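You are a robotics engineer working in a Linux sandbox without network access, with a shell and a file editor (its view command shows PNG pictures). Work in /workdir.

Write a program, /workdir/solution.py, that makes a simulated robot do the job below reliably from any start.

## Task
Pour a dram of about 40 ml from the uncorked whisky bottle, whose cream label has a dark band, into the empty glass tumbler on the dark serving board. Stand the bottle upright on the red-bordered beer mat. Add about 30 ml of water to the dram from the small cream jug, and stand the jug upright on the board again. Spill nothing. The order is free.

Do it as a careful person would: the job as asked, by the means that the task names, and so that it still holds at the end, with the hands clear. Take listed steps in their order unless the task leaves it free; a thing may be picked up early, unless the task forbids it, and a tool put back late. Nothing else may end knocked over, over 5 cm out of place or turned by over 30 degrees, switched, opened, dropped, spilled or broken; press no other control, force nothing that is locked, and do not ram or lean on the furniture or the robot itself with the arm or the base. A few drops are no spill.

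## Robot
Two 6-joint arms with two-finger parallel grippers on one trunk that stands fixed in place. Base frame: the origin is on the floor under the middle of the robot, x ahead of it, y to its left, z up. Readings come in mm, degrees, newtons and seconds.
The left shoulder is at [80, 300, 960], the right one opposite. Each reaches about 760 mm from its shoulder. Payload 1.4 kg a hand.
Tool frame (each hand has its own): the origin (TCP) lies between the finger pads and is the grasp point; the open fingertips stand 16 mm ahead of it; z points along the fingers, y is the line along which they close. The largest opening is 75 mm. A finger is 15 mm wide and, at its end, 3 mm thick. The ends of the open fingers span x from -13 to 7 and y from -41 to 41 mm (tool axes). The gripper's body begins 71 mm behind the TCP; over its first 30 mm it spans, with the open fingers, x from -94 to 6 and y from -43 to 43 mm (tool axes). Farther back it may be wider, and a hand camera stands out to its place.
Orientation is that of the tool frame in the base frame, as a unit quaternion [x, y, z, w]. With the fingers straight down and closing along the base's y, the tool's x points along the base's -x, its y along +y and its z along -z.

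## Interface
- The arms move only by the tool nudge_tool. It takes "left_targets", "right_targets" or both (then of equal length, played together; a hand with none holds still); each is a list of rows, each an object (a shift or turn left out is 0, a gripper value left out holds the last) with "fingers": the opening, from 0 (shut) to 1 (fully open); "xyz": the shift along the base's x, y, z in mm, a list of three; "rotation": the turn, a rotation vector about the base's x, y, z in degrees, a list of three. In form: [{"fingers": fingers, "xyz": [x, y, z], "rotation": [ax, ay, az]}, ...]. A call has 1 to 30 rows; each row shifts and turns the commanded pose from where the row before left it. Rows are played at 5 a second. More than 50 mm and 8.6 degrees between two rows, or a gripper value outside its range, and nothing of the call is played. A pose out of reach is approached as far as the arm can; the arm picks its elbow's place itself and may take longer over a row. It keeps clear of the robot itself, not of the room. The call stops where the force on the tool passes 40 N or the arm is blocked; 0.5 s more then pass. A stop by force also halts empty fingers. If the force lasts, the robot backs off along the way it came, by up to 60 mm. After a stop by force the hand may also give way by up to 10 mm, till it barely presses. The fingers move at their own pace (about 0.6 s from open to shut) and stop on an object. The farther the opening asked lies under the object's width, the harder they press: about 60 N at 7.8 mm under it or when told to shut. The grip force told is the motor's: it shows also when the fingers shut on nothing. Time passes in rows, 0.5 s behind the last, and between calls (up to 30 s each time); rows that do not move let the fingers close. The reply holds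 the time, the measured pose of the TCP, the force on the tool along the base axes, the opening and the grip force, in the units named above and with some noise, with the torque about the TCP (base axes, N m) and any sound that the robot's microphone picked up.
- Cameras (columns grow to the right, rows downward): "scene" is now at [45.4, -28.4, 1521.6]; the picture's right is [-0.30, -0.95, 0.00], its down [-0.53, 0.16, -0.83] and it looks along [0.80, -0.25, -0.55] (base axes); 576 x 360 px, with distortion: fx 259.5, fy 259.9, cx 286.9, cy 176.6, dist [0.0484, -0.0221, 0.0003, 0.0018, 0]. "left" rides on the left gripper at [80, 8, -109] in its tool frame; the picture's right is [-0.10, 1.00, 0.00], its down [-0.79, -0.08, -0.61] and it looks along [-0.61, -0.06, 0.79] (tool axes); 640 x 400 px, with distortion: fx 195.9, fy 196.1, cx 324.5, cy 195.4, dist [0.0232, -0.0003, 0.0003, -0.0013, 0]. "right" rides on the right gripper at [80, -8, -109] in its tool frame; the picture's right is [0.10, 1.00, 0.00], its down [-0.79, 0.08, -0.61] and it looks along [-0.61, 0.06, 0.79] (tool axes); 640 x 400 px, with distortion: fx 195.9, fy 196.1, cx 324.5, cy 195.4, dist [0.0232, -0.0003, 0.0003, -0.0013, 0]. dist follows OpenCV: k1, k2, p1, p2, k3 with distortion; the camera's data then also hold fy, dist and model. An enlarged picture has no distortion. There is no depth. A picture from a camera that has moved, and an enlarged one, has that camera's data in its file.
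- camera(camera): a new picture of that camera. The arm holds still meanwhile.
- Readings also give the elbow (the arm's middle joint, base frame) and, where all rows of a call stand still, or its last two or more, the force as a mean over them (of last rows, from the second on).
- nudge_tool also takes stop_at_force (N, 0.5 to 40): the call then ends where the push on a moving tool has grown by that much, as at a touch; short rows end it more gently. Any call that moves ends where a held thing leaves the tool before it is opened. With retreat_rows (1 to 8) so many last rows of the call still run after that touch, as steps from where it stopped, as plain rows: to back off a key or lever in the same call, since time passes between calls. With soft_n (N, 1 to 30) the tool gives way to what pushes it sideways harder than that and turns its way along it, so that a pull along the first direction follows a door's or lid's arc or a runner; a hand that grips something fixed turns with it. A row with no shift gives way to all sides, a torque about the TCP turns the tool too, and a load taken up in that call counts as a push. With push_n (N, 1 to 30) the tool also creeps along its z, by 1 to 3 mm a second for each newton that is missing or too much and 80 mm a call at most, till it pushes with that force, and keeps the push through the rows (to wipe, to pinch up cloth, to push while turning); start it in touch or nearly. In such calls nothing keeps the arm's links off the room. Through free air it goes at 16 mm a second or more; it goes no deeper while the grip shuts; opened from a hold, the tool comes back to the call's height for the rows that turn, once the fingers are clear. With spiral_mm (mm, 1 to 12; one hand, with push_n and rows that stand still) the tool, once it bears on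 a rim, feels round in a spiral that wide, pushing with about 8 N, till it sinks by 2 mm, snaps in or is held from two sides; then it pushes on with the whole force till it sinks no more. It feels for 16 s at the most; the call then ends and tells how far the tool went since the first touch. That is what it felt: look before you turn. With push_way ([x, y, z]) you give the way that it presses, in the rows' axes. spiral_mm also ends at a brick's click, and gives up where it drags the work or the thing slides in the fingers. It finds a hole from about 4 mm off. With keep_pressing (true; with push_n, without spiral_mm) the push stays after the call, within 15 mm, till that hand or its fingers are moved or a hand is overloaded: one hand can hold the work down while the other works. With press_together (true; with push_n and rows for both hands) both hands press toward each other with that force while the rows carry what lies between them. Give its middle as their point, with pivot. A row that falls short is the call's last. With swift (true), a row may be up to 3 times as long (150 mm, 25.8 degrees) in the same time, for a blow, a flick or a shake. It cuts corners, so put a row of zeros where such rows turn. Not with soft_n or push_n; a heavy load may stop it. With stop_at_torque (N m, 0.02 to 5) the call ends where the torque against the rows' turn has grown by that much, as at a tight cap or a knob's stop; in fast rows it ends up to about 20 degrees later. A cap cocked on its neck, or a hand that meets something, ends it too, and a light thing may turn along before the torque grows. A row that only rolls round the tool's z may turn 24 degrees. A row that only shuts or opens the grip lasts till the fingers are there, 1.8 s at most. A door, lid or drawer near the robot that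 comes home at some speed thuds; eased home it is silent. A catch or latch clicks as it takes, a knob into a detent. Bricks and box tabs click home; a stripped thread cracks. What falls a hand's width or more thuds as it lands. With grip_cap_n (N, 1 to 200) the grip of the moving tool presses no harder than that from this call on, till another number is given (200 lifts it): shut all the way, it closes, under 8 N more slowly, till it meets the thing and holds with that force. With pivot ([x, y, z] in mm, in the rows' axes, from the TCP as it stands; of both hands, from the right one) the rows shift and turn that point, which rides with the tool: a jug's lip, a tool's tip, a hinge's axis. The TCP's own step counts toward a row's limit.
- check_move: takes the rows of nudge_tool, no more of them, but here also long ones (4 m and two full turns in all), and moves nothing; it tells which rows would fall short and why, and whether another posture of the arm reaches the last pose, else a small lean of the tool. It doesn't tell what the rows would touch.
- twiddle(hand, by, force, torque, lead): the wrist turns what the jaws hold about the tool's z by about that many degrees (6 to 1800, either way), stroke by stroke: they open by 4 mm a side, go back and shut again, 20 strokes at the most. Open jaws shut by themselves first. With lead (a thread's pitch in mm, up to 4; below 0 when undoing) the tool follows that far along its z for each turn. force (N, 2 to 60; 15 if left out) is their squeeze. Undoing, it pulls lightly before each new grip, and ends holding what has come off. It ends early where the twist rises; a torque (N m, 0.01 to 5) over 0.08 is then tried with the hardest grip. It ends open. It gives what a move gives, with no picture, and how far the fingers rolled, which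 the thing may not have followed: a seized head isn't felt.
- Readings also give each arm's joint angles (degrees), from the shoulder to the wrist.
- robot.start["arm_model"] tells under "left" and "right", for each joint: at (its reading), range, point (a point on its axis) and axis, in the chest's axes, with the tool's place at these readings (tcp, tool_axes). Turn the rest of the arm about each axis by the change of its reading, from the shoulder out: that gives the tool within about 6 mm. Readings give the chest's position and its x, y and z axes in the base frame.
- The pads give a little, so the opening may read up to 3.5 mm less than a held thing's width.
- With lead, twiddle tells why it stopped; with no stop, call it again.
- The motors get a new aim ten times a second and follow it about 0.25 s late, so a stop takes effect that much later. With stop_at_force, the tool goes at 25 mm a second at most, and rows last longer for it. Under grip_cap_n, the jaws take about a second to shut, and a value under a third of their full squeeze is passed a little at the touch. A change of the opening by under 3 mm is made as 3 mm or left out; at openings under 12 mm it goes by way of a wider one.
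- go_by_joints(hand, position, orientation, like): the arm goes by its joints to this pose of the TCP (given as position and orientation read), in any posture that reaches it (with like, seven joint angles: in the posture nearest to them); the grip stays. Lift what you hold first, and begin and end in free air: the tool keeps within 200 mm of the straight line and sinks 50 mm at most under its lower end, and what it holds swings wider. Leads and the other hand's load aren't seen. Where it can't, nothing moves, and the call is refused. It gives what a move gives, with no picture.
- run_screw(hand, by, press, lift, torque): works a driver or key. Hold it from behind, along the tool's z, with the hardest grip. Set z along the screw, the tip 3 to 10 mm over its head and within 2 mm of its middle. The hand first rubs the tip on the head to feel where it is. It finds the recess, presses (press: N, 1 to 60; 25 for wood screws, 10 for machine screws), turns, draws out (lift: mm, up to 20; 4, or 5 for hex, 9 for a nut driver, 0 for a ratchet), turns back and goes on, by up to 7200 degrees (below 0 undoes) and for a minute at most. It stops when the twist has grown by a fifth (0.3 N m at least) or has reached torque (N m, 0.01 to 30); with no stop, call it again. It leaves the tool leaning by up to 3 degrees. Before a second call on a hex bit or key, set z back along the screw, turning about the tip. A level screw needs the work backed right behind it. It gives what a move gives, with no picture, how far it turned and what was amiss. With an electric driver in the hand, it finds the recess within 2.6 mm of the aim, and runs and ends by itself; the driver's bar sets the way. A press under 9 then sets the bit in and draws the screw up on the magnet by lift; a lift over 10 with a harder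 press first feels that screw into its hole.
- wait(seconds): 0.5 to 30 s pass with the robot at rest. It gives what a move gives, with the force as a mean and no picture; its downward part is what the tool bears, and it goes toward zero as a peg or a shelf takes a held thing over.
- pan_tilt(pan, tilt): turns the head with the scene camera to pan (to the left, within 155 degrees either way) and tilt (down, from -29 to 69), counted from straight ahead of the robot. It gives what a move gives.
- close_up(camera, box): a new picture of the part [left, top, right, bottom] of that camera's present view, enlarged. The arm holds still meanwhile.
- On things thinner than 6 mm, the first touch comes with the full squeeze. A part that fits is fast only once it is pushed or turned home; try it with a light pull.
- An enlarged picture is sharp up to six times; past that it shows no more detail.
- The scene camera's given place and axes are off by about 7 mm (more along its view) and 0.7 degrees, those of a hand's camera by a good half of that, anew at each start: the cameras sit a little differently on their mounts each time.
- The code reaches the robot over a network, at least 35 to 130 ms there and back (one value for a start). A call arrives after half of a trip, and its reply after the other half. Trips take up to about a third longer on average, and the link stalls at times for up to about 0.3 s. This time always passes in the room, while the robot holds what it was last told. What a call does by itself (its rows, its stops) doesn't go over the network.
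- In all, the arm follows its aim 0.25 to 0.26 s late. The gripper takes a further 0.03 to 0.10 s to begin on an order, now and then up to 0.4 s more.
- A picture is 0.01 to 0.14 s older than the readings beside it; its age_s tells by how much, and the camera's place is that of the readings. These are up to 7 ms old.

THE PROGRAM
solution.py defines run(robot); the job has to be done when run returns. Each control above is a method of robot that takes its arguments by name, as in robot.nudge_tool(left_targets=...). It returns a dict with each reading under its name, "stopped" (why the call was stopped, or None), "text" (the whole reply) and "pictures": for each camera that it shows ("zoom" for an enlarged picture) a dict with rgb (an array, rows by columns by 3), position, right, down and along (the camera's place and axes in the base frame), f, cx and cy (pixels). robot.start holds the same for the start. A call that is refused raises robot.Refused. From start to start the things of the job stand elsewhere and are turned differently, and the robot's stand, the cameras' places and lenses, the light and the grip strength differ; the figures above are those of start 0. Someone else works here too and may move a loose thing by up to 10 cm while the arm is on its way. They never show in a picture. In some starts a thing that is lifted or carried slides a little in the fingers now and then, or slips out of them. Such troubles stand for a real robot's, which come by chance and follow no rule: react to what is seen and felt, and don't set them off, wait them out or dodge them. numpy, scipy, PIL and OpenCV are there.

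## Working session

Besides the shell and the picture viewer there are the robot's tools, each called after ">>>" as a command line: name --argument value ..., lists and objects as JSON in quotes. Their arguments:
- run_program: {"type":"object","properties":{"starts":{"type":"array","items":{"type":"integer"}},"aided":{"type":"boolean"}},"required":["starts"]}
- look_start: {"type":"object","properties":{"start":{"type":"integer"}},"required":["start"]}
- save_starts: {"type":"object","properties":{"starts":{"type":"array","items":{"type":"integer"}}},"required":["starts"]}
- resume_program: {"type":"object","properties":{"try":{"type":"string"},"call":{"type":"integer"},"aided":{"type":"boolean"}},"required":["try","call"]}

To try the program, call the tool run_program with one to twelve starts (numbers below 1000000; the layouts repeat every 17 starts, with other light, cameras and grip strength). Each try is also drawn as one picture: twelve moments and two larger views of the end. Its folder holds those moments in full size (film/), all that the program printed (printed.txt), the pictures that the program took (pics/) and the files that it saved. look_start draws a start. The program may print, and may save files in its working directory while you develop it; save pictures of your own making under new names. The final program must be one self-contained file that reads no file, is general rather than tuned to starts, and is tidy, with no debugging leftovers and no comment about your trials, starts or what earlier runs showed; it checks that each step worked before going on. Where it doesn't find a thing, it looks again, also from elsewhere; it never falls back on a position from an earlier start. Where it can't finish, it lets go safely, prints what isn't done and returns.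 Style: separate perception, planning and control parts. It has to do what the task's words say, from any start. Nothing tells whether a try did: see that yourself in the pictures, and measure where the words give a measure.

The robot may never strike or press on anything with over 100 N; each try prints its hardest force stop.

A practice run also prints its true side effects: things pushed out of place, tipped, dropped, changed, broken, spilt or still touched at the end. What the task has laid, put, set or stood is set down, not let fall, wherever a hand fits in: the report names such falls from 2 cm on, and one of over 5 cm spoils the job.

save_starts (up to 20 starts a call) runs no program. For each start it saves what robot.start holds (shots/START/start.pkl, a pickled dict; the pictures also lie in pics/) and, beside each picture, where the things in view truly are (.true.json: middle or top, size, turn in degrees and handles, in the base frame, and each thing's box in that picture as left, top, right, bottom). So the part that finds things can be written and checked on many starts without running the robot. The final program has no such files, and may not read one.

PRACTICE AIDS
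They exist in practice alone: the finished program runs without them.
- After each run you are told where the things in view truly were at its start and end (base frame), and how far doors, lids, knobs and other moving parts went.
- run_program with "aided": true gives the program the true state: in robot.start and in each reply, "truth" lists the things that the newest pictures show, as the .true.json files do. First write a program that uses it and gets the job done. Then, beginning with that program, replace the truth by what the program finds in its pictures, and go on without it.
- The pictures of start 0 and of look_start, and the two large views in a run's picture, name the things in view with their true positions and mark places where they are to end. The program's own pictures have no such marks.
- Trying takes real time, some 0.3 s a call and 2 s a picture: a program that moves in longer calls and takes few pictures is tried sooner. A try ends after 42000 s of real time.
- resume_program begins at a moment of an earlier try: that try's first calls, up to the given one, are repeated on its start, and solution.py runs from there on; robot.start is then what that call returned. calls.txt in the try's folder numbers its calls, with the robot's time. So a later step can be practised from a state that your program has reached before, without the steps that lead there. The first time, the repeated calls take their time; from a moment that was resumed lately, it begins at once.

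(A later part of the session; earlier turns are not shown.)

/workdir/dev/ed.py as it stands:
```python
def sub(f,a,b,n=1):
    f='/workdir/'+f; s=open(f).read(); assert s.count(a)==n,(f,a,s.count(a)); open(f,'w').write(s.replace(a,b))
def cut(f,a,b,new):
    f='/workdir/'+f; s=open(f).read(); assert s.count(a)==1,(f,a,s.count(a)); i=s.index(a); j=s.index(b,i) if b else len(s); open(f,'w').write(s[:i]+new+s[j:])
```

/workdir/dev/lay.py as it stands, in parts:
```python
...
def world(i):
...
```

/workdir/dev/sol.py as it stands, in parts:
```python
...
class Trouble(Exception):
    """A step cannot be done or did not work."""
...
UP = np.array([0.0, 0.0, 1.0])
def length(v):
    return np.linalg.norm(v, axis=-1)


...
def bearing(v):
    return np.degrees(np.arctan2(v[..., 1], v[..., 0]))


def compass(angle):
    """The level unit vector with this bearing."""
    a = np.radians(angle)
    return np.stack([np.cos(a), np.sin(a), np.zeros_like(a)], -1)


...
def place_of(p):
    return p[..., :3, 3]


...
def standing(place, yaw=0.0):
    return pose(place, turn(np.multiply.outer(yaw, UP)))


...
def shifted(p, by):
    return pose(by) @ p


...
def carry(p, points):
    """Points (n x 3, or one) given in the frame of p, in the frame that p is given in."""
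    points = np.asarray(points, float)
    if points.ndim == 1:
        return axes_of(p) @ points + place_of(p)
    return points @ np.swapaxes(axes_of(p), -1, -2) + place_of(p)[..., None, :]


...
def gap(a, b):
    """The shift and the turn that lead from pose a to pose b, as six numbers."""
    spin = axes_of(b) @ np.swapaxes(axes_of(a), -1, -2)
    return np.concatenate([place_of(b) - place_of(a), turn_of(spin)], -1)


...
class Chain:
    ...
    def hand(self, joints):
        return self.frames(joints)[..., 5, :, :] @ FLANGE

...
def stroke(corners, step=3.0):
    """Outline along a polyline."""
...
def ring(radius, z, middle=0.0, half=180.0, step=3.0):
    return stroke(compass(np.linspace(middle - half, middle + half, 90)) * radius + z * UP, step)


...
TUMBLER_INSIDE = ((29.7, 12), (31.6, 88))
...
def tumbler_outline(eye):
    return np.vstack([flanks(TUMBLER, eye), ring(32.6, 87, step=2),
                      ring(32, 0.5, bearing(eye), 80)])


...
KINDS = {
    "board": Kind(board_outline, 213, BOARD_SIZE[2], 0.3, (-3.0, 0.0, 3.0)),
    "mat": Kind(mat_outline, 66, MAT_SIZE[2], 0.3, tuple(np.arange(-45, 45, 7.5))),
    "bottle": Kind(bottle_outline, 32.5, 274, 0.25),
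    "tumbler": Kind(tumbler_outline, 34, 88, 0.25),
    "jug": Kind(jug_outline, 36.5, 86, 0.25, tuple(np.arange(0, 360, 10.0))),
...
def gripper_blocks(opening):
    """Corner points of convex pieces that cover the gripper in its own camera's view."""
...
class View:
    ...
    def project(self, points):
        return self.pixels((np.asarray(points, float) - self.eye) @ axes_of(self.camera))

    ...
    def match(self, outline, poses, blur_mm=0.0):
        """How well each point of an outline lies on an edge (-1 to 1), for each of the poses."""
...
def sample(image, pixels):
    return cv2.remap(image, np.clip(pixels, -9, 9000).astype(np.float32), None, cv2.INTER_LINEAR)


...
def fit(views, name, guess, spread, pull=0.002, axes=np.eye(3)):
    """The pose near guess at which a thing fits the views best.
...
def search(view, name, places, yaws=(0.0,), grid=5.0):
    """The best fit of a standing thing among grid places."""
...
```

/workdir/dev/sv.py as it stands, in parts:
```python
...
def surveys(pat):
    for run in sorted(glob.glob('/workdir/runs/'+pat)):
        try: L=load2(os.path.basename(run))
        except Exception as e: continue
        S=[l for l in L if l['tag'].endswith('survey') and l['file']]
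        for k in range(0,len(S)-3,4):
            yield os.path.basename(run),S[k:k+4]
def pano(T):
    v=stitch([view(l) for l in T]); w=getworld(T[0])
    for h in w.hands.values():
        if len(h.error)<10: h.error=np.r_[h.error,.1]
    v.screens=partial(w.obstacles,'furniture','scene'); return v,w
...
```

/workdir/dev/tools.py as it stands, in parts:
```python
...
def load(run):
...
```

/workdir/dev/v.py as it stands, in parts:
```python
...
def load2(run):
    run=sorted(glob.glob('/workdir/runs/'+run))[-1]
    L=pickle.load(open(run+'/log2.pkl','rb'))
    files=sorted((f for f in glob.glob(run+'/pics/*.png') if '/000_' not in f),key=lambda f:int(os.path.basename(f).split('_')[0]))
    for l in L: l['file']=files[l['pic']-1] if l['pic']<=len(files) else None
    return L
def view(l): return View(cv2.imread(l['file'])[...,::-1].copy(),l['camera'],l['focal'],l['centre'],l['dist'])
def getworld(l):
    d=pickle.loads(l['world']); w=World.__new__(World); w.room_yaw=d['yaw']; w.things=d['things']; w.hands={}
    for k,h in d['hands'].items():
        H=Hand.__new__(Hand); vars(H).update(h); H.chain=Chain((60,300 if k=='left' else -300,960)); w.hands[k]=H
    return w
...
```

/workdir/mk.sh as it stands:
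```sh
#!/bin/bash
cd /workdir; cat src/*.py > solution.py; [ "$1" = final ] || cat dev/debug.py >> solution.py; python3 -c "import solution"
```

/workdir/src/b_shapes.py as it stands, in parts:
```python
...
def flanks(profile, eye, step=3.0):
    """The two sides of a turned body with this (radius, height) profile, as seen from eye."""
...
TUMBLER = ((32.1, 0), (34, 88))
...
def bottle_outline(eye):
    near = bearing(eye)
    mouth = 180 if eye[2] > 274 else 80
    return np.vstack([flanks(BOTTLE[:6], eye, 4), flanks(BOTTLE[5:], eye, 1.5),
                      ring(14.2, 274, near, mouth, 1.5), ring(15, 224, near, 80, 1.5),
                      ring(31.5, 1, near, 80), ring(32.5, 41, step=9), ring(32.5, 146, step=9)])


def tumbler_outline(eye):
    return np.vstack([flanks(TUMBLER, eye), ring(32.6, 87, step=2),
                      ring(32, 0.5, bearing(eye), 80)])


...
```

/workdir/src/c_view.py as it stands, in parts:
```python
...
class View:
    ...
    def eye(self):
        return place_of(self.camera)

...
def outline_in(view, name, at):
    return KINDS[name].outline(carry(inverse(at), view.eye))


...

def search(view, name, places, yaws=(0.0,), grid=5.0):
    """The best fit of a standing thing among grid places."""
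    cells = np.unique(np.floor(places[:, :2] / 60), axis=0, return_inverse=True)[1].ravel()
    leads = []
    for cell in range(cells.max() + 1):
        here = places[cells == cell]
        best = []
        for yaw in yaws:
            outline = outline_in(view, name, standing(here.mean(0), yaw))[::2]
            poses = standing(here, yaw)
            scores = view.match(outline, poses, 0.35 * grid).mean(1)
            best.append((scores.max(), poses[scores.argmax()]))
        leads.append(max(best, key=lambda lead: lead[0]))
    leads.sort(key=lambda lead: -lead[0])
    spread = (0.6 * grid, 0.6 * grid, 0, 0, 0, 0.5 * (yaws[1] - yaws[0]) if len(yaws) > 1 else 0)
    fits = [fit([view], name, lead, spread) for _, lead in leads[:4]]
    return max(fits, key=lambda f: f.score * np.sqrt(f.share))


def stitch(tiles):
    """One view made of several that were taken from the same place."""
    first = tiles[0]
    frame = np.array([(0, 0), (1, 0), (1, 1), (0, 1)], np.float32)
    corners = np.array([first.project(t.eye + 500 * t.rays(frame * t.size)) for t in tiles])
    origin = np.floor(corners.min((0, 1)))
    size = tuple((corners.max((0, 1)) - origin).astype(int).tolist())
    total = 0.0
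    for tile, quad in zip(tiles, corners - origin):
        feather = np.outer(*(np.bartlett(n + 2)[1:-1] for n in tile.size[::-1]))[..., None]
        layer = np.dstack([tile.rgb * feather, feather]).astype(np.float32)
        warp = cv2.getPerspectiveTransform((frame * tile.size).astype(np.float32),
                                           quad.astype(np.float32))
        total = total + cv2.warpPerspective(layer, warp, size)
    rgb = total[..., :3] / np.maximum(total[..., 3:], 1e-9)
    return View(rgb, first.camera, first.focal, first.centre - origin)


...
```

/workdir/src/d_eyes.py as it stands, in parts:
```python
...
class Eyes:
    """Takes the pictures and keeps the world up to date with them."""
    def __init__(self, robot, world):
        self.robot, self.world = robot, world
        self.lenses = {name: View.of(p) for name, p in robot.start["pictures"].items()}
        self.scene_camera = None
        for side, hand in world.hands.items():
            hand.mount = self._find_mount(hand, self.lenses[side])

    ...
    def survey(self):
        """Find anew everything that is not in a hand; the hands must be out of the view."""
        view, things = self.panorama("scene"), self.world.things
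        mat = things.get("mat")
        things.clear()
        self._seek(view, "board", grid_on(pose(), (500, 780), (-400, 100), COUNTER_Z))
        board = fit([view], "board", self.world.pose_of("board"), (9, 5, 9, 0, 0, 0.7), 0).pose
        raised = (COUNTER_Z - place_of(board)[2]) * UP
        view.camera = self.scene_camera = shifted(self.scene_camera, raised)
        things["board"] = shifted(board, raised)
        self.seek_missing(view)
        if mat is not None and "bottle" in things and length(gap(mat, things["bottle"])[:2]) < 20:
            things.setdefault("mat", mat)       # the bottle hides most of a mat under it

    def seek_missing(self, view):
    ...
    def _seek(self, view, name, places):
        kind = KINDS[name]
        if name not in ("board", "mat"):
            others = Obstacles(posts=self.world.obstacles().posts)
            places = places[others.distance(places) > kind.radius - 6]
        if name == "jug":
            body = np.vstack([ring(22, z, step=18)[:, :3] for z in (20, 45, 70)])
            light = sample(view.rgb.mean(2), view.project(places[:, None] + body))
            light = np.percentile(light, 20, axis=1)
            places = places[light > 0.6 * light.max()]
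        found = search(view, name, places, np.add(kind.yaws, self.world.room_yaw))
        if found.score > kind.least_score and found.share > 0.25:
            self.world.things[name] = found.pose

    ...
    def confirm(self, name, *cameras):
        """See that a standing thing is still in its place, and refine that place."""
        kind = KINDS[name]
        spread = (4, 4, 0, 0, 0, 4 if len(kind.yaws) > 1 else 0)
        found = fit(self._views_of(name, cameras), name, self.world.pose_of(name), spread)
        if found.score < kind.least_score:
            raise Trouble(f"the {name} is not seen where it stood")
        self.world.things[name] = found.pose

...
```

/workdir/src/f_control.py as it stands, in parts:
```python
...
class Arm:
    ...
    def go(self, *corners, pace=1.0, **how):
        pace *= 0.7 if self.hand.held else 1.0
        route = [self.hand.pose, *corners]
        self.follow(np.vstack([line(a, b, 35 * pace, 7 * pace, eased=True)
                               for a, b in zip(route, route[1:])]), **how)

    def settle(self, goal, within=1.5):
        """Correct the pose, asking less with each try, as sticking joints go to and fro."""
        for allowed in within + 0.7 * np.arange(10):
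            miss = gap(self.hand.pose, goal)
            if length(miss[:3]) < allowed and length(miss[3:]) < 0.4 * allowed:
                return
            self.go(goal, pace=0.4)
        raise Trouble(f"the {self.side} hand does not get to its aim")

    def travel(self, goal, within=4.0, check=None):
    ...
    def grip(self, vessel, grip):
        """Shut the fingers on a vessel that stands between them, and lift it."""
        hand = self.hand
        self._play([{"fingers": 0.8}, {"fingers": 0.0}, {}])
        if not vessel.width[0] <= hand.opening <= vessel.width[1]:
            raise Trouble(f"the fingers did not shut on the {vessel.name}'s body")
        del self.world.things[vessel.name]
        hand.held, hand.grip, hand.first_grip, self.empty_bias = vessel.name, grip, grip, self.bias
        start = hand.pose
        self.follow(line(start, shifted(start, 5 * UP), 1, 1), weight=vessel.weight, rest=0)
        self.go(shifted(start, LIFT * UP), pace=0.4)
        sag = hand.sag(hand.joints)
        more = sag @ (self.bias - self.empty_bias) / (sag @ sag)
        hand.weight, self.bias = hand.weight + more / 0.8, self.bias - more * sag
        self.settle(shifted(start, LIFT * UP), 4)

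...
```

```bash
cd /workdir/dev && cat > g15.py <<'E'
from v import *
import dataclasses
D=pickle.load(open('GG.pkl','rb'))
def rises(v,P):
    shade=np.log(v.rgb[...,1].astype(np.float32)+14)
    w=cv2.GaussianBlur(sample(shade,v.project(P)),(0,0),3.5,sigmaY=1.4)
    return np.tanh(np.gradient(w,.25,axis=0)/.1).mean(1)
a=np.arange(-60,61,5.)
def arc(near,z,step): return stroke(compass(near+a)*29.7+np.outer(z-3.8*(a/60)**2,UP),step)
VAR={'0':lambda n:[], 'f':lambda n:[ring(29.7,11,n,70,1)],'ff':lambda n:[ring(29.7,11,n,70,1),ring(30.8,-1,n,70,2)],'fa':lambda n:[ring(29.7,11,n,70,1.5),arc(n,9.5,1.5)],'ffa':lambda n:[ring(29.7,11,n,70,1),arc(n,9.5,1),ring(30.8,-1,n,70,2)]}
k=sys.argv[1]
sol.KINDS['tumbler']=dataclasses.replace(KINDS['tumbler'],outline=lambda eye:np.vstack([tumbler_outline(eye),*VAR[k](bearing(eye))]))
rows={}
for d in D:
    v=view(d['i']); A=compass(d['near']+np.arange(-55,56))
    fits=[fit([v],'tumbler',shifted(d['guess'],by*compass(d['near'])),(2,2,1.5,0,0,0)) for by in range(-10,16,5)]
    l=d['last'] if d['held']=='bottle' else d['first']; u=view(l); u.camera=v.camera; r=[]
    for f in fits:
        H=np.arange(18,40,.25); e=rises(u,place_of(f.pose)+H[:,None,None]*UP+np.multiply.outer(np.interp(H,*np.transpose(TUMBLER_INSIDE)[::-1]),A)); r.append((f.score,H[e.argmax()]))
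    s,lev=max(r); rows.setdefault(d['run'],[]).append((lev,s-max([x for x,y in r if abs(y-lev)>1.2],default=0),s))
R=np.array([r for r in rows.values() if len(r)==2]); df=R[:,1,0]-R[:,0,0]
print(k,'mean',R[...,0].mean(0),'diff sd %.2f'%df.std(),np.sort(df)[[0,1,-2,-1]],'margin',np.sort(100*R[...,1].ravel())[:8].round(1),np.median(R[...,1]).round(3),'417',rows['026_start417'][0][0],rows['026_start417'][1][0])
E
python3 -c "import tools"; printf "%s\n" 0 f ff fa ffa | OMP_NUM_THREADS=1 xargs -P2 -n1 python3 g15.py
```

```text
0 mean [25.96 26.18] diff sd 0.50 [-0.5  -0.5   1.    2.25] margin [0.4 1.1 2.  2.1 2.8 3.2 3.3 3.4] 0.075 417 26.0 28.25
f mean [26.12 26.12] diff sd 0.38 [-1.25 -0.75  0.5   0.75] margin [ 6.3  8.5 11.6 12.  13.2 13.8 14.4 15.4] 0.446 417 28.25 28.25
ff mean [26.07 26.12] diff sd 0.23 [-0.75 -0.25  0.5   0.5 ] margin [ 5.8  9.2 13.4 14.3 14.6 14.7 15.8 16.7] 0.297 417 28.25 28.25
fa mean [25.96 26.14] diff sd 0.31 [-0.75 -0.5   0.75  0.75] margin [0.8 3.3 3.6 4.5 5.2 6.  6.1 6.3] 0.502 417 28.0 28.25
ffa mean [25.98 26.1 ] diff sd 0.32 [-1.   -0.5   0.5   0.75] margin [ 2.1  2.4 10.3 15.  16.7 21.4 24.  40. ] 0.523 417 28.0 28.25
```

```bash
cd /workdir && sed -n '243,250p' runs/026_start417/calls.txt | cut -c1-120; cat > solution.py <<'E'
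import numpy as np
from scipy.spatial.transform import Rotation
def run(robot):
    r=robot.wait(seconds=.5)
    side=[s for s in('left','right') if r[s+'_opening']<72][0]
    z=Rotation.from_quat(r[side+'_orientation']).as_matrix()[:,2]; z[2]=0; z/=np.linalg.norm(z)
    robot.nudge_tool(**{side+'_targets':[{'xyz':[-2,3,8]}]*10})
    r=robot.nudge_tool(**{side+'_targets':[{'rotation':(z*4).tolist()}]*28})
    print(r['stopped'],r[side+'_joint angles'])
    robot.wait(seconds=8); robot.camera(camera='scene')
E
```

```text
243 315.5 s nudge_tool
244 316.9 s nudge_tool
245 316.9 s camera
246 317.2 s close_up
247 317.3 s close_up
248 317.4 s close_up
249 319.9 s nudge_tool
250 320.0 s camera
```

>>> resume_program --try "026_start417" --call 248

```text
start 417: the program ran to its end; ended at 336 s after 5 calls; force stops 0; side effects: board tumbler tipped; spilled 48 ml or g; board tumbler was pushed out of place; board tumbler is still touched; something was spilt; picture: runs/027_start417/film.png
truly, at the start (base frame, mm): whisky bottle middle [505.0, 135.0, 1040.0], turned 164.0 degrees; medium tumbler middle [572.0, 8.0, 975.0], turned 166.0 degrees; beer mat middle [645.0, 279.0, 904.0], turned -36.0 degrees; water jug middle [538.0, -122.0, 974.0], turned -86.0 degrees; glass jar middle [563.0, -264.0, 1006.0], turned -86.0 degrees; serving board middle [604.0, -134.0, 917.0], turned -86.0 degrees; top bar drawer middle [658.0, 531.0, 752.0], slid to 0.0 (shut 0.0, open 415.0); pint glass middle [711.0, 160.0, 713.0], turned -86.0 degrees; dasher bottle middle [650.0, -68.0, 978.0], turned -86.0 degrees; second bar drawer middle [658.0, 531.0, 615.0], slid to 0.0 (shut 0.0, open 415.0); dasher top middle [650.0, -68.0, 1034.0], turned -86.0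 degrees
truly, at the end (base frame, mm): whisky bottle middle [643.0, 278.0, 1042.0], turned 169.0 degrees; medium tumbler middle [574.0, 43.0, 1135.0], turned 134.0 degrees; beer mat middle [645.0, 279.0, 904.0], turned -36.0 degrees; water jug middle [538.0, -150.0, 974.0], turned -131.0 degrees; dasher top middle [650.0, -68.0, 1034.0], turned -86.0 degrees; dasher bottle middle [650.0, -68.0, 978.0], turned -86.0 degrees; serving board middle [604.0, -134.0, 917.0], turned -86.0 degrees; whisky bottle middle [798.0, -107.0, 1188.0], turned -86.0 degrees; glass jar middle [563.0, -264.0, 1006.0], turned -86.0 degrees; whisky bottle middle [787.0, 273.0, 1175.0], turned -91.0 degrees; cork stopper middle [798.0, -107.0, 1334.0], turned -86.0 degrees; cork stopper middle [787.0, 273.0, 1308.0], turned -91.0 degrees; whisky bottle middle [809.0, -276.0, 1166.0], turned -76.0 degrees; cork stopper middle [520.0, 377.0, 919.0], turned -86.0 degrees; cork stopper middle [809.0, -276.0, 1290.0], turned -76.0 degrees; whiskey flask middle [791.0, -83.0, 1499.0], turned -83.0 degrees
truly, parts that move: top bar drawer slides from 0 (shut) to 415 (open) mm: 0 at the start, 0 to 0 on the way, 0 at the end; second bar drawer slides from 0 (shut) to 415 (open) mm: 0 at the start, 0 to 0 on the way, 0 at the end
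None [39.9, 22.2, 0.0, 106.9, -44.4, 117.0, -116.6]
```

```bash
cd /workdir && ./mk.sh && python3 - <<'E'
import glob,re,numpy as np
seqs=[]
for f in glob.glob('runs/02[4-6]*/trace.txt'):
    last=None
    for l in open(f):
        m=re.match(r'\s*(\d+).*follow (\w+) (\d+) \[(.*?)\] miss \[(.*?)\].* w (\S+)',l)
        if not m:
            continue
        key=(m[2],m[4]); miss=np.linalg.norm(np.array(m[5].split(),float)[:3])
        if key==last: seqs[-1][-1].append(round(float(miss),1))
        else: seqs.append((f[14:17],int(m[1]),float(m[6]),[round(float(miss),1)]))
        last=key
print(len(seqs))
for name,sel in(('empty',lambda s:s[2]==0),('loaded',lambda s:s[2]!=0)):
    S=[s for s in seqs if sel(s) and len(s[3])>1]
    print(name,'first',[s for s in sorted(S,key=lambda s:-s[3][0])[:7]])
    print(name,'second',[s for s in sorted(S,key=lambda s:-max(np.minimum(s[3][1:],s[3][:-1])))[:7]])
E
```

```text
3829
empty first [('414', 268, 0.0, [19.5, 18.6, 17.5, 16.9, 18.0, 18.0, 18.9, 19.3, 15.2, 14.1, 30.0]), ('318', 359, 0.0, [8.0, 2.5, 1.8, 1.7, 1.8, 2.6]), ('322', 287, 0.0, [6.9, 4.3, 3.5, 4.8, 1.5, 2.1]), ('317', 276, 0.0, [6.1, 1.5]), ('417', 238, 0.0, [5.9, 2.3, 1.5]), ('307', 204, 0.0, [5.8, 1.8, 2.8, 2.7, 1.8, 2.0]), ('204', 367, 0.0, [5.6, 1.5])]
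empty second [('414', 268, 0.0, [19.5, 18.6, 17.5, 16.9, 18.0, 18.0, 18.9, 19.3, 15.2, 14.1, 30.0]), ('209', 197, 0.0, [2.6, 1.7, 6.4, 6.2, 2.7, 1.7]), ('424', 286, 0.0, [3.6, 4.7, 5.1, 5.8, 1.9]), ('218', 280, 0.0, [3.0, 1.9, 2.6, 8.4, 5.0, 3.0]), ('322', 279, 0.0, [2.2, 3.4, 6.8, 4.5, 4.6, 3.3]), ('322', 287, 0.0, [6.9, 4.3, 3.5, 4.8, 1.5, 2.1]), ('318', 351, 0.0, [1.8, 2.4, 6.0, 4.3, 2.7, 2.3])]
loaded first [('312', 356, 0.77, [22.2, 12.7, 5.1, 1.6]), ('215', 26, 5.5, [15.1, 1.6]), ('413', 26, 5.5, [14.8, 1.0]), ('309', 42, 5.61, [14.4, 2.3]), ('209', 26, 5.5, [14.3, 1.6]), ('316', 175, 5.92, [14.1, 4.3, 2.4]), ('422', 43, 5.66, [13.9, 5.3, 3.4])]
loaded second [('210', 297, 2.54, [5.1, 10.0, 4.7, 21.9, 23.1, 20.1]), ('312', 356, 0.77, [22.2, 12.7, 5.1, 1.6]), ('318', 259, 2.66, [8.7, 7.8, 3.6, 3.0, 11.5, 8.7]), ('218', 208, 3.15, [11.2, 8.1, 1.6]), ('317', 254, 3.08, [5.8, 7.8, 8.0, 2.0, 4.3, 1.5]), ('316', 183, 5.92, [11.4, 7.3, 1.0]), ('218', 348, 2.97, [8.7, 7.3, 5.3, 5.9, 2.2])]
```

```bash
cd /workdir && awk '$1>=351 && $1<=360' runs/025_start312/trace.txt | grep -E "follow|grip" | sed -E 's/ +/ /g' | cut -c1-170; python3 - <<'E'
import glob,re,numpy as np
W={}
for f in glob.glob('runs/02[4-6]*/trace.txt'):
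    name=None; st=0
    for l in open(f):
        m=re.search(r'take (\w+)',l)
        if m: name=m[1]
        if '> grip' in l: st=1
        m=re.search(r'follow.* w (\S+)',l)
        if m and st:
            st+=1
            if st==2: first=float(m[1])
            if st==4: W.setdefault(first,[]).append(float(m[1])); st=0
np.set_printoptions(linewidth=200,precision=1)
for k,v in W.items(): print(k,np.sort(v))
E
```

```text
351 523.6 follow left 5 [ 583.4 -122.3 1024.5] miss [-0.9 2.7 -3. 0.5 0.2 0.1] bias [ 0.1 -2.8 3. -2.6 -0.3 0.4] w 3.00 o 60.50
356 530.0 follow left 21 [ 573.9 -90.4 1025.9] miss [ 4.7 -2.1 -21.6 1.7 2.9 1.2] bias [-0.1 0.5 1.2 1.5 0.1 -0.1] w 0.77 o 60.50
357 532.0 follow left 5 [ 573.9 -90.4 1025.9] miss [ 0.5 0.6 -12.7 1.1 1.3 0.2] bias [-0. 1.4 0.9 2.3 0.4 0.1] w 0.77 o 60.50
358 533.6 follow left 3 [ 573.9 -90.4 1025.9] miss [-0.3 -0.1 -5.1 0.2 0.4 0.1] bias [-0.1 1.6 1.3 2.1 0.5 -0. ] w 0.77 o 60.50
359 534.9 follow left 2 [ 573.9 -90.4 1025.9] miss [-1.2 -0.2 -1.1 0.3 0.3 -0.4] bias [-0. 1.6 1.1 2.7 0.3 0.1] w 0.77 o 60.50
5.5 [0.  0.  0.  0.  0.  0.  0.  0.  0.  5.3 5.5 5.5 5.5 5.5 5.5 5.6 5.6 5.6 5.6 5.7 5.7 5.7 5.7 5.7 5.7 5.8 5.8 5.8 5.8 5.8 5.8 5.9 5.9 6.  6.  6.  6.1 6.2]
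3.0 [0.  0.  0.  0.  0.  0.  0.  0.  0.  0.  0.  0.  0.  0.  0.  0.  0.  0.  0.  0.  0.  0.  0.  0.  0.  0.  0.  0.  0.  0.  0.8 1.6 2.3 2.5 2.5 2.5 2.5 2.6 2.6 2.6 2.7 2.7 2.7 2.9 2.9 2.9 2.9 2.9 3.
 3.  3.  3.  3.1 3.1 3.1 3.1 3.1 3.1 3.1 3.2 3.2 3.2 3.2 3.3 3.3 3.3 3.3 3.3 3.3 3.3 3.3 3.4 3.4 3.4 3.4 3.4 3.4 3.4 3.4 3.5 3.5 3.5 3.5 3.5 3.6 3.6 3.6 3.6 3.6 3.7 3.7 3.7 3.7 3.7 3.7 3.8 3.8 3.9]
2.5 [1.8 2.  2.1 2.2 2.2 2.4 2.5 2.5 2.5 2.6 2.6 2.7 2.7 2.7 2.8 2.8 2.8 2.8 2.8 2.9 2.9 3. ]
```

```bash
cd /workdir && for x in "025_start312 324 351 left" "025_start312 246 253 right" "025_start312 397 402 right" "025_start312 483 490 right" "025_start318 404 411 right" "025_start318 434 438 right" "026_start414 22 29 left"; do set -- $x; echo == $1; awk -v a=$2 -v b=$3 '$1>=a && $1<=b' runs/$1/trace.txt | grep -E "follow $4|STOP" | sed -E 's/ +/ /g' | cut -c1-150; done
```

```text
== 025_start312
324 463.9 follow left 2 [ 586.6 -123.6 998.4] miss [ 1.1 0.2 -0.5 -0.3 0. -0.1] bias [ 0.2 0. 0.4 -0.2 0. -0.2] w 0.00 o 75.00
326 467.0 follow left 6 [ 587.8 -123.6 1003.1] miss [-0.3 1.7 -4.8 0.4 0.5 0.1] bias [ 0.2 0. 0.4 -0.2 0. -0.2] w 3.00 o 61.40
327 469.1 STOPPED stopped in row 6 (left hand): the held thing left the tool; the commanded pose is now the measured one
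328 469.9 follow left 1 [ 593. -129. 1043.8] miss [-0.6 -0.5 1.1 0. -0.2 -0.1] bias [ 0.2 0. 0.4 -0.2 0. -0.2] w 0.00 o 0.00
330 474.6 follow left 12 [ 517.2 -97.2 1068.4] miss [-0.4 -2.9 -0.8 0.4 -0.1 -0.5] bias [ 0. 0.4 -0. -0.1 -0.1 0.1] w 0.00 o 75.00
331 480.5 follow left 24 [ 300. 360. 1080.] miss [-1.1 -2.1 1.4 -0.4 0.1 0.3] bias [-0.2 0.3 -0.2 0.2 -0.1 -0.4] w 0.00 o 75.00
338 509.7 follow left 19 [ 468.3 -21.5 1036.9] miss [ 0.9 1.2 4. -0.2 -0.5 0.1] bias [-0.1 -0. -0.2 0.1 -0.1 -0.2] w 0.00 o 75.00
342 512.6 follow left 6 [ 504.4 -102.8 1027.4] miss [ 0.5 2.1 2.3 0.1 -0.2 -0.3] bias [ 0.1 -0.4 0.1 -0. -0.4 0.1] w 0.00 o 75.00
345 515.5 follow left 7 [ 541. -115.5 1013.8] miss [-1. -0.6 0.3 -0.1 -0.2 0. ] bias [ 0. -0.5 0.4 -0.4 -0.2 0.1] w 0.00 o 75.00
348 518.5 follow left 8 [ 582.3 -122.2 998.4] miss [-0.8 -0.6 0.7 0. 0. -0.2] bias [ 0. -0.7 0.6 -0.4 -0.3 0.2] w 0.00 o 75.00
350 521.6 follow left 6 [ 583.4 -122.3 1004.5] miss [ 0.2 1.3 -3.7 0.5 0.4 0.6] bias [ 0. -0.7 0.6 -0.4 -0.3 0.2] w 3.00 o 60.50
351 523.6 follow left 5 [ 583.4 -122.3 1024.5] miss [-0.9 2.7 -3. 0.5 0.2 0.1] bias [ 0.1 -2.8 3. -2.6 -0.3 0.4] w 3.00 o 60.50
== 025_start312
246 318.1 follow right 2 [ 581.1 -99. 1001.6] miss [-1.1 -0.3 1.1 -0.2 0.4 0.1] bias [ 0.1 0.2 -0.6 0.6 0.2 -0.3] w 0.00 o 74.70
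248 321.7 follow right 6 [ 580.7 -99.1 1008.2] miss [-1.5 -0.9 -1.8 -0.2 0.6 -0.5] bias [ 0.1 0.2 -0.6 0.6 0.2 -0.3] w 3.00 o 61.40
249 323.9 STOPPED stopped in row 6 (right hand): the held thing left the tool; the commanded pose is now the measured one
250 324.7 follow right 1 [ 590.5 -96.2 1049.1] miss [ 0.2 -0.9 -0.2 0. -0.1 -0.3] bias [ 0.1 0.2 -0.6 0.6 0.2 -0.3] w 0.00 o 0.00
252 329.4 follow right 12 [ 537.1 -139.4 1099.1] miss [ 1.5 -1. -4.7 0.2 0.4 -0.5] bias [-0.1 0.4 0.1 0.1 0.2 0. ] w 0.00 o 75.00
253 333.9 follow right 17 [ 300. -360. 1080.] miss [-0.6 0.5 0.7 -0.1 -0.4 0.1] bias [-0.1 0. 0.2 -0. 0.3 -0. ] w 0.00 o 75.00
== 025_start312
397 598.5 STOPPED stopped in row 11 (right hand): the held thing left the tool; the commanded pose is now the measured one
398 599.2 follow right 1 [ 589.2 -119.2 1079.2] miss [-0.8 -0.2 -0.6 -0.3 0.3 0.3] bias [ 0.1 -0.3 0.1 -0.1 -0.4 0.5] w 0.00 o 0.00
400 604.4 follow right 12 [ 523.1 -140.3 1128.4] miss [ 0.5 1.2 -7. -0.3 1.2 0.6] bias [ 0.1 0.4 -0. 0.4 0. 0.3] w 0.00 o 74.40
401 608.6 follow right 16 [ 300. -360. 1080.] miss [-3.6 1.7 -1.6 -0.5 -0. 0.4] bias [ 0.4 -0.5 0.8 0.3 -0.3 0. ] w 0.00 o 74.40
== 025_start312
483 729.4 STOPPED stopped in row 4 (right hand): the held thing left the tool; the commanded pose is now the measured one
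485 734.3 follow right 1 [ 586.9 -106.3 1119.4] miss [ 0.4 -0.7 0.2 -0. 0.1 -0. ] bias [ 0.2 -0.1 -0. 0.5 -0.1 -0.4] w 0.00 o 0.00
487 739.2 follow right 12 [ 530. -165.6 1141.9] miss [ 1.9 -0.9 -1.6 0.2 0.3 -0.2] bias [ 0. 0.2 -0. 0.3 -0.1 -0.1] w 0.00 o 75.00
488 743.3 follow right 15 [ 300. -360. 1080.] miss [-2.1 -0.4 0.4 0. -0. 0.1] bias [-0.3 -0. 0. 0.6 0.1 -0.5] w 0.00 o 75.00
== 025_start318
404 553.0 follow right 7 [ 557.8 -180.6 998.4] miss [-0.5 -0.4 -0. -0.2 0.2 0.2] bias [-0. 0.2 -0.3 0.7 0.2 -0.2] w 0.00 o 75.00
406 556.6 follow right 6 [ 558. -180.8 1004.6] miss [ 0.4 0.3 -2.6 0.2 0.4 -0.1] bias [-0. 0.2 -0.3 0.7 0.2 -0.2] w 3.00 o 61.20
407 558.9 STOPPED stopped in row 6 (right hand): the held thing left the tool; the commanded pose is now the measured one
408 559.6 follow right 1 [ 568.2 -179.2 1057.7] miss [ 0.5 -0.4 0.5 0. -0.3 -0.2] bias [-0. 0.2 -0.3 0.7 0.2 -0.2] w 0.00 o 0.00
410 564.4 follow right 12 [ 490.3 -205.6 1078.6] miss [ 0.3 -0.4 1.1 0.2 -0.6 -0.2] bias [-0.1 0. 0. -0. 0.2 -0.1] w 0.00 o 75.00
411 568.0 follow right 13 [ 300. -360. 1080.] miss [-1.1 0.2 1.1 -0.1 0.1 -0. ] bias [-0.1 -0. -0.2 0.3 0.1 -0.2] w 0.00 o 75.00
== 025_start318
434 597.0 STOPPED stopped in row 7 (right hand): the held thing left the tool; the commanded pose is now the measured one
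435 597.8 follow right 1 [ 570.9 -178.7 1053.1] miss [ 0.4 -1.2 -0.1 -0. -0. -0. ] bias [ 0.2 -0.1 0.1 -0. 0. 0.1] w 0.00 o 0.00
437 602.5 follow right 12 [ 492.2 -201.5 1075.4] miss [ 1.6 -0.5 0.1 -0.2 -0.1 -0.1] bias [ 0.1 0.1 -0. -0.2 -0.1 -0. ] w 0.00 o 75.00
438 606.2 follow right 13 [ 300. -360. 1080.] miss [-0.1 -0.8 -0.2 0.3 0.2 0. ] bias [-0.2 0.4 -0.2 0.1 0.2 -0.2] w 0.00 o 75.00
== 026_start414
 22 30.2 follow left 8 [ 536. 196.6 1040.7] miss [ 1.4 -0.2 0.4 -0.3 0.2 0.3] bias [-0.1 0.2 -0. 0.2 0. -0.3] w 0.00 o 74.90
 24 33.4 follow left 6 [ 538. 196.5 1046.6] miss [ 1.2 -1.2 53.6 -1.9 -8.7 -0.2] bias [-0.1 0.2 -0. 0.2 0. -0.3] w 5.50 o 62.60
 25 34.6 STOPPED stopped in row 1 (left hand): the held thing left the tool; the commanded pose is now the measured one
 26 35.4 follow left 1 [ 539.4 195. 1112.9] miss [ 0.1 0.3 0.2 0.1 -0.2 -0.1] bias [-0.1 0.2 -0. 0.2 0. -0.3] w 0.00 o 33.40
 28 40.1 follow left 12 [ 457.7 215.2 1101.8] miss [-0.5 1.3 3.1 0.1 -0.9 0.2] bias [ 0.1 0. 0.2 -0.5 0. -0.1] w 0.00 o 74.40
 29 44.4 follow left 16 [ 300. 360. 1080.] miss [-1.7 -2. -1.6 -0.4 0.5 -0.2] bias [-0. -0. 0.4 -0.2 -0.1 -0.2] w 0.00 o 74.40
```

```bash
cd /workdir && cp -r src dev/old/src026 && cat > /tmp/e.py <<'E'
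import sys; sys.path.insert(0,'/workdir/dev')
from ed import *
sub('src/f_control.py','more = sag @ (self.bias - self.empty_bias) / (sag @ sag)','more = np.clip(sag @ (self.bias - self.empty_bias) / (sag @ sag), -0.6, 0.6)')
sub('src/f_control.py','''                return
            self.go(goal, pace=0.4)
''','''                return
            if self.reached_in and not self.hand.held and length(miss[:3]) > 12:
                raise Trouble(f"something is in the {self.side} hand's way")
            self.go(goal, pace=0.4)
''')
sub('src/b_shapes.py','''    return np.vstack([flanks(TUMBLER, eye), ring(32.6, 87, step=2),
                      ring(32, 0.5, bearing(eye), 80)])
''','''    near = bearing(eye)
    parts = [flanks(TUMBLER, eye), ring(32.6, 87, step=2), ring(32, 0.5, near, 80)]
    if length(eye[:2]) > max(2 * eye[2], 220):      # from the side, its thick floor shows
        parts += [ring(30.8, -1, near, 70, 2), ring(29.7, 11, near, 70, 1)]
    return np.vstack(parts)
''')
cut('src/c_view.py','def search(','def stitch','''def search(view, name, places, room_yaw, last_seen=None):
    """The best fit of a standing thing among grid places, or near where it was last seen."""
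    yaws = np.add(KINDS[name].yaws, room_yaw)

    def lead_among(here, yaw):
        outline = outline_in(view, name, standing(here.mean(0), yaw))[::2]
        scores = view.match(outline, standing(here, yaw), 1.75).mean(1)
        return scores.max(), standing(here[scores.argmax()], yaw)

    def evidence(at):
        """Unlike a mean, this does not favour a turn in which the handle is hidden."""
        return (view.match(outline_in(view, name, at), at, 0.7) - 0.35).sum()

    cells = np.unique(np.floor(places[:, :2] / 60), axis=0, return_inverse=True)[1].ravel()
    leads = [max((lead_among(places[cells == cell], yaw) for yaw in yaws), key=itemgetter(0))
             for cell in range(cells.max() + 1)]
    refit = partial(fit, [view], name, spread=(3, 3, 0, 0, 0, np.ptp(yaws[:2]) / 2))
    fits = [refit(lead) for _, lead in sorted(leads, key=itemgetter(0))[-4:]]
    found = max(fits, key=lambda f: f.score * np.sqrt(f.share))
    if last_seen is not None:
        again = refit(last_seen)
        found = again if again.score > 0.8 * found.score and again.share > 0.25 else found
    if name == "jug":
        found = refit(max(standing(place_of(found.pose), np.arange(0, 360, 4.0)), key=evidence))
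    return found


''')
sub('src/d_eyes.py','''        found = search(view, name, places, np.add(kind.yaws, self.world.room_yaw))
''','''        found = search(view, name, places, self.world.room_yaw, self.last_seen.get(name))
''')
sub('src/d_eyes.py','''        mat = things.get("mat")
        things.clear()
''','''        self.last_seen.update(things)
        things.clear()
''')
sub('src/d_eyes.py','''        self.seek_missing(view)
        if mat is''','''        self.seek_missing(view)
        mat = self.last_seen.get("mat")
        if mat is''')
sub('src/d_eyes.py','''        self.scene_camera = None
''','''        self.scene_camera = None
        self.last_seen = {}
''')
E
python3 /tmp/e.py && ./mk.sh && python3 dev/names.py | head -1; grep -n "def stitch" -B3 src/c_view.py; cat > dev/t17.py <<'E'
from sv import *
n=0; last=None; t0=time.time()
for run,T in surveys(sys.argv[1]):
    th=T[0]['things']
    v,w=pano(T); e=Eyes.__new__(Eyes); e.world=w; e.last_seen={}; e.scene_camera=v.camera; e.panorama=lambda c:v
    prior=dict(w.things); e.survey(); n+=1
    for k in set(th)|set(w.things):
        if any(h.held==k for h in w.hands.values()): continue
        if k not in th or k not in w.things: print(run,T[0]['n'],k,'old' if k in th else 'new'); continue
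        g=gap(th[k],w.things[k]); dy=g[5] if k in('jug','board') else (g[5]+45)%90-45 if k=='mat' else 0
        if length(g[:3])>3 or abs(dy)>5: print(run,T[0]['n'],k,g[:2],round(dy),'vs prior',gap(prior[k],w.things[k])[[0,1,5]] if k in prior else '')
print(n,time.time()-t0)
E
cd dev; python3 -c "import tools"; export OMP_NUM_THREADS=1; (timeout 570 python3 t17.py '026_*' > /tmp/a.txt &  timeout 570 python3 t17.py '024_*' > /tmp/b.txt; wait); cat /tmp/a.txt /tmp/b.txt
```

```text
unused defs [] long []
179-    return found
180-
181-
182:def stitch(tiles):
026_start408 188 bottle [-3.04 -0.81] 0 vs prior [0.35 1.5  0.  ]
026_start408 427 jug [ 0.8  -0.69] 7 vs prior [ 0.41 -3.66  1.49]
026_start410 184 bottle [-2.29 -1.4 ] 0 vs prior [-4.91 -2.35  0.  ]
026_start411 186 bottle [-3.02 -0.67] 0 vs prior [3.12 0.49 0.  ]
026_start413 183 bottle [-2.45 -0.92] 0 vs prior [-1.86 -0.47  0.  ]
026_start414 207 bottle [-3.59 -1.18] 0 vs prior [2.82 1.72 0.  ]
026_start414 250 jug [-0.08 -0.39] 123 vs prior [ 4.05 -0.43  0.46]
026_start414 283 dasher [143.62 -82.08] 0 vs prior [-0.09  0.06  0.  ]
026_start414 289 tumbler [-4.36  0.21] 0 vs prior [-1.59  0.53  0.  ]
026_start414 325 tumbler [-4.11  0.1 ] 0 vs prior [-3.63  0.37  0.  ]
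026_start416 181 bottle [-2.57 -1.05] 0 vs prior [-8.64 -1.2   0.  ]
026_start417 181 bottle [-3.52 -1.32] 0 vs prior [-1.89 -0.88  0.  ]
026_start418 186 bottle [-4.07 -0.81] 0 vs prior [ 2.84 -2.2   0.  ]
026_start420 237 bottle [18.05  4.31] 0 vs prior [1.52 2.65 0.  ]
026_start420 279 bottle [-3.25 -0.93] 0 vs prior [-2.22 -2.39  0.  ]
026_start421 187 bottle [-2.87 -1.18] 0 vs prior [1.14 2.16 0.  ]
026_start422 188 bottle [-3.21 -1.56] 0 vs prior [-0.9   2.75  0.  ]
026_start424 190 bottle [-2.87 -1.13] 0 vs prior [-1.08  0.64  0.  ]
74 324.2468581199646
024_start204 186 bottle [-2.95 -0.82] 0 vs prior [-0.98  1.68  0.  ]
024_start204 472 tumbler [-6.66  4.25] 0 vs prior [ 3.64 -0.32  0.  ]
024_start206 181 bottle [-2.86 -1.62] 0 vs prior [0.87 1.05 0.  ]
024_start208 190 bottle [-2.62 -0.88] 0 vs prior [-12.29  -0.49   0.  ]
024_start208 321 tumbler [-5.47  1.37] 0 vs prior [ 3.38 -2.14  0.  ]
024_start209 184 bottle [-3.41 -1.5 ] 0 vs prior [2.4  1.95 0.  ]
024_start210 185 bottle [-2.89 -0.93] 0 vs prior [-1.51 -1.47  0.  ]
024_start211 187 bottle [-3.53 -0.76] 0 vs prior [-3.77  0.17  0.  ]
024_start212 182 bottle [-2.94 -1.22] 0 vs prior [-7.92  0.92  0.  ]
024_start212 276 jug [0.17 0.32] -133 vs prior [ 6.56 -2.33  2.18]
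024_start214 190 bottle [-4.93 -1.01] 0 vs prior [5.36 4.06 0.  ]
024_start215 181 bottle [-2.87 -1.63] 0 vs prior [ 0.19 -0.68  0.  ]
024_start217 187 bottle [-2.69 -1.1 ] 0 vs prior [0.94 2.42 0.  ]
024_start218 180 bottle [-4.87 -2.53] 0 vs prior [-0.92 -1.13  0.  ]
024_start220 188 bottle [-2.54 -1.26] 0 vs prior [-2.77 -0.21  0.  ]
72 315.6103115081787
```

```bash
cd /workdir && cat > /tmp/e.py <<'E'
import sys; sys.path.insert(0,'/workdir/dev')
from ed import *
sub('src/c_view.py','again.score > 0.8 * found.score','again.score > 0.85 * found.score')
sub('src/d_eyes.py','''        self.last_seen.update(things)
''','''        self.last_seen = {name: at for name, at in things.items() if name != self.missed}
        self.missed = None
''')
sub('src/d_eyes.py','''        self.last_seen = {}
''','''        self.last_seen = {}     # where things stood before the newest survey
        self.missed = None      # a thing that has since been looked for in vain
''')
sub('src/d_eyes.py','''            raise Trouble(f"the {name} is not seen where it stood")
        self.world.things''','''            self.missed = name
            raise Trouble(f"the {name} is not seen where it stood")
        self.world.things''')
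sub('dev/t17.py','e.last_seen={};','e.last_seen={}; e.missed=None;')
E
python3 /tmp/e.py && ./mk.sh && python3 dev/names.py | head -1; cd dev; python3 t17.py 026_start414 | grep -v bottle; python3 - <<'E'
import glob,re,numpy as np
S={}
for f in glob.glob('/workdir/runs/02[4-6]*/trace.txt'):
    best={}
    for l in open(f):
        m=re.match(r"\s*(\d+).* fit (\w+) \[(.*?)\] score (\S+) \[(.*)\]",l)
        if m:
            g=np.array(m[3].split(),float); kind='stand' if abs(g[2])+abs(g[3])+abs(g[4])==0 else 'held' if abs(g[3])+abs(g[4])>0 else 'gauge'
            key=(m[2],kind,min(m[5].count('('),2),int(m[1])); best[key]=max(best.get(key,0),float(m[4]))
    for k,v in best.items(): S.setdefault(k[:3],[]).append((v,f[23:26],k[3]))
for k in sorted(S): print(k,len(S[k]),*['%.2f:%s/%d'%x for x in sorted(S[k])[:5]],'med',sorted(S[k])[len(S[k])//2][0])
E
```

```text
unused defs [] long []
026_start414 250 jug [-0.08 -0.39] 123 vs prior [ 4.05 -0.43  0.46]
026_start414 283 dasher [143.62 -82.08] 0 vs prior [-0.09  0.06  0.  ]
026_start414 289 tumbler [-4.36  0.21] 0 vs prior [-1.59  0.53  0.  ]
026_start414 325 tumbler [-4.11  0.1 ] 0 vs prior [-3.63  0.37  0.  ]
14 58.01249647140503
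('bottle', 'held', 2) 218 0.42:210/29 0.44:315/63 0.44:408/136 0.44:424/137 0.45:206/79 med 0.53
('bottle', 'stand', 1) 76 0.38:212/17 0.39:208/17 0.39:315/17 0.39:318/63 0.40:417/17 med 0.5
('bottle', 'stand', 2) 38 0.44:420/246 0.46:316/14 0.47:416/14 0.48:208/14 0.48:214/14 med 0.53
('jug', 'held', 2) 257 0.28:204/464 0.28:218/432 0.29:206/345 0.29:208/312 0.30:210/524 med 0.42
('jug', 'stand', 1) 200 0.25:318/455 0.26:215/298 0.27:306/335 0.27:318/472 0.28:318/428 med 0.47
('jug', 'stand', 2) 101 0.42:320/251 0.45:212/285 0.51:204/318 0.51:316/201 0.52:312/314 med 0.61
('mat', 'stand', 1) 37 0.86:307/175 0.87:316/182 0.87:322/173 0.88:220/179 0.88:306/178 med 0.9
('tumbler', 'gauge', 1) 70 0.47:218/356 0.50:316/238 0.51:410/264 0.53:204/401 0.53:217/314 med 0.63
('tumbler', 'held', 2) 43 0.39:411/362 0.42:411/215 0.43:309/362 0.43:420/503 0.44:318/376 med 0.51
('tumbler', 'stand', 1) 55 0.33:218/356 0.33:312/636 0.33:318/358 0.34:218/455 0.35:318/595 med 0.49
('tumbler', 'stand', 2) 305 0.27:215/310 0.29:414/67 0.31:215/314 0.32:318/347 0.33:420/326 med 0.54
```

```bash
cd /workdir/dev && cat > t20.py <<'E'
from sv import *
R=np.random.default_rng(0); S={}
def full(l,w):
    v=view(l); v.screens=partial(w.obstacles,'furniture',l['cam']); h=w.hands.get(l['cam'])
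    for block in gripper_blocks(h.opening) if h else (): cv2.fillConvexPoly(v.free,cv2.convexHull(v.project(carry(h.pose,block)).astype(np.int32)),0)
    return v
for run in sorted(glob.glob('/workdir/runs/02[56]_*')):
    L=load2(os.path.basename(run))
    for i,l in enumerate(L):
        if not l['tag'].endswith('confirm') or l['cam']=='scene': continue
        w=getworld(l); ls=[l]+([L[i+1]] if L[i+1]['cam']=='scene' and L[i+1]['tag']==l['tag'] else [])
        names=[k for k in w.things if not np.allclose(w.things[k],l['things'][k])]
        if not names: continue
        k=names[0]; V=[full(x,w) for x in ls]; at=l['things'][k]
        d=R.uniform(12,45); f=fit(V,k,shifted(at,d*compass(R.uniform(0,360))),(4,4,0,0,0,4 if k=='jug' else 0))
        e=length(gap(at,f.pose)[:3]); g=fit(V,k,w.things[k],(4,4,0,0,0,4 if k=='jug' else 0)) if k=='tumbler' else None
        if g: S.setdefault(('tumbler true',len(V)),[]).append((g.score,length(gap(at,g.pose)[:3])))
        if e>10: S.setdefault((k,len(V)),[]).append((f.score,e))
for k in sorted(S):
    a=np.array(S[k]); print(k,len(a),np.percentile(a[:,0],[0,25,50,75,90,100]),'err',np.percentile(a[:,1],[50,90,100]),[round(x) for x in np.sort(a[a[:,0]>.25,1])[-8:]])
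E
python3 t20.py; python3 v.py 025_start318 2 .9 455 472; cp m1.png ..
```

```text
('bottle', 1) 39 [0.17 0.25 0.32 0.35 0.41 0.5 ] err [28.65 43.26 61.52] [34, 36, 37, 39, 42, 48, 60, 62]
('bottle', 2) 15 [0.05 0.08 0.09 0.18 0.26 0.32] err [30.51 38.68 50.49] [17, 29]
('jug', 1) 67 [0.01 0.1  0.13 0.18 0.27 0.44] err [34.86 51.44 58.52] [15, 18, 19, 24, 35, 38, 39, 44]
('jug', 2) 26 [0.05 0.1  0.12 0.16 0.22 0.52] err [33.45 46.82 56.99] [26, 31]
('tumbler', 1) 26 [0.03 0.12 0.17 0.24 0.34 0.46] err [28.74 38.77 51.11] [13, 13, 22, 25, 31]
('tumbler', 2) 107 [0.01 0.11 0.17 0.22 0.28 0.36] err [32.99 45.81 56.61] [30, 30, 31, 32, 32, 33, 34, 51]
('tumbler true', 1) 32 [0.33 0.44 0.47 0.53 0.66 0.7 ] err [0.   0.   3.03] [0, 0, 0, 0, 0, 0, 0, 3]
('tumbler true', 2) 203 [0.22 0.45 0.5  0.54 0.57 0.68] err [ 0.43  3.59 10.03] [7, 8, 8, 8, 8, 9, 9, 10]
```

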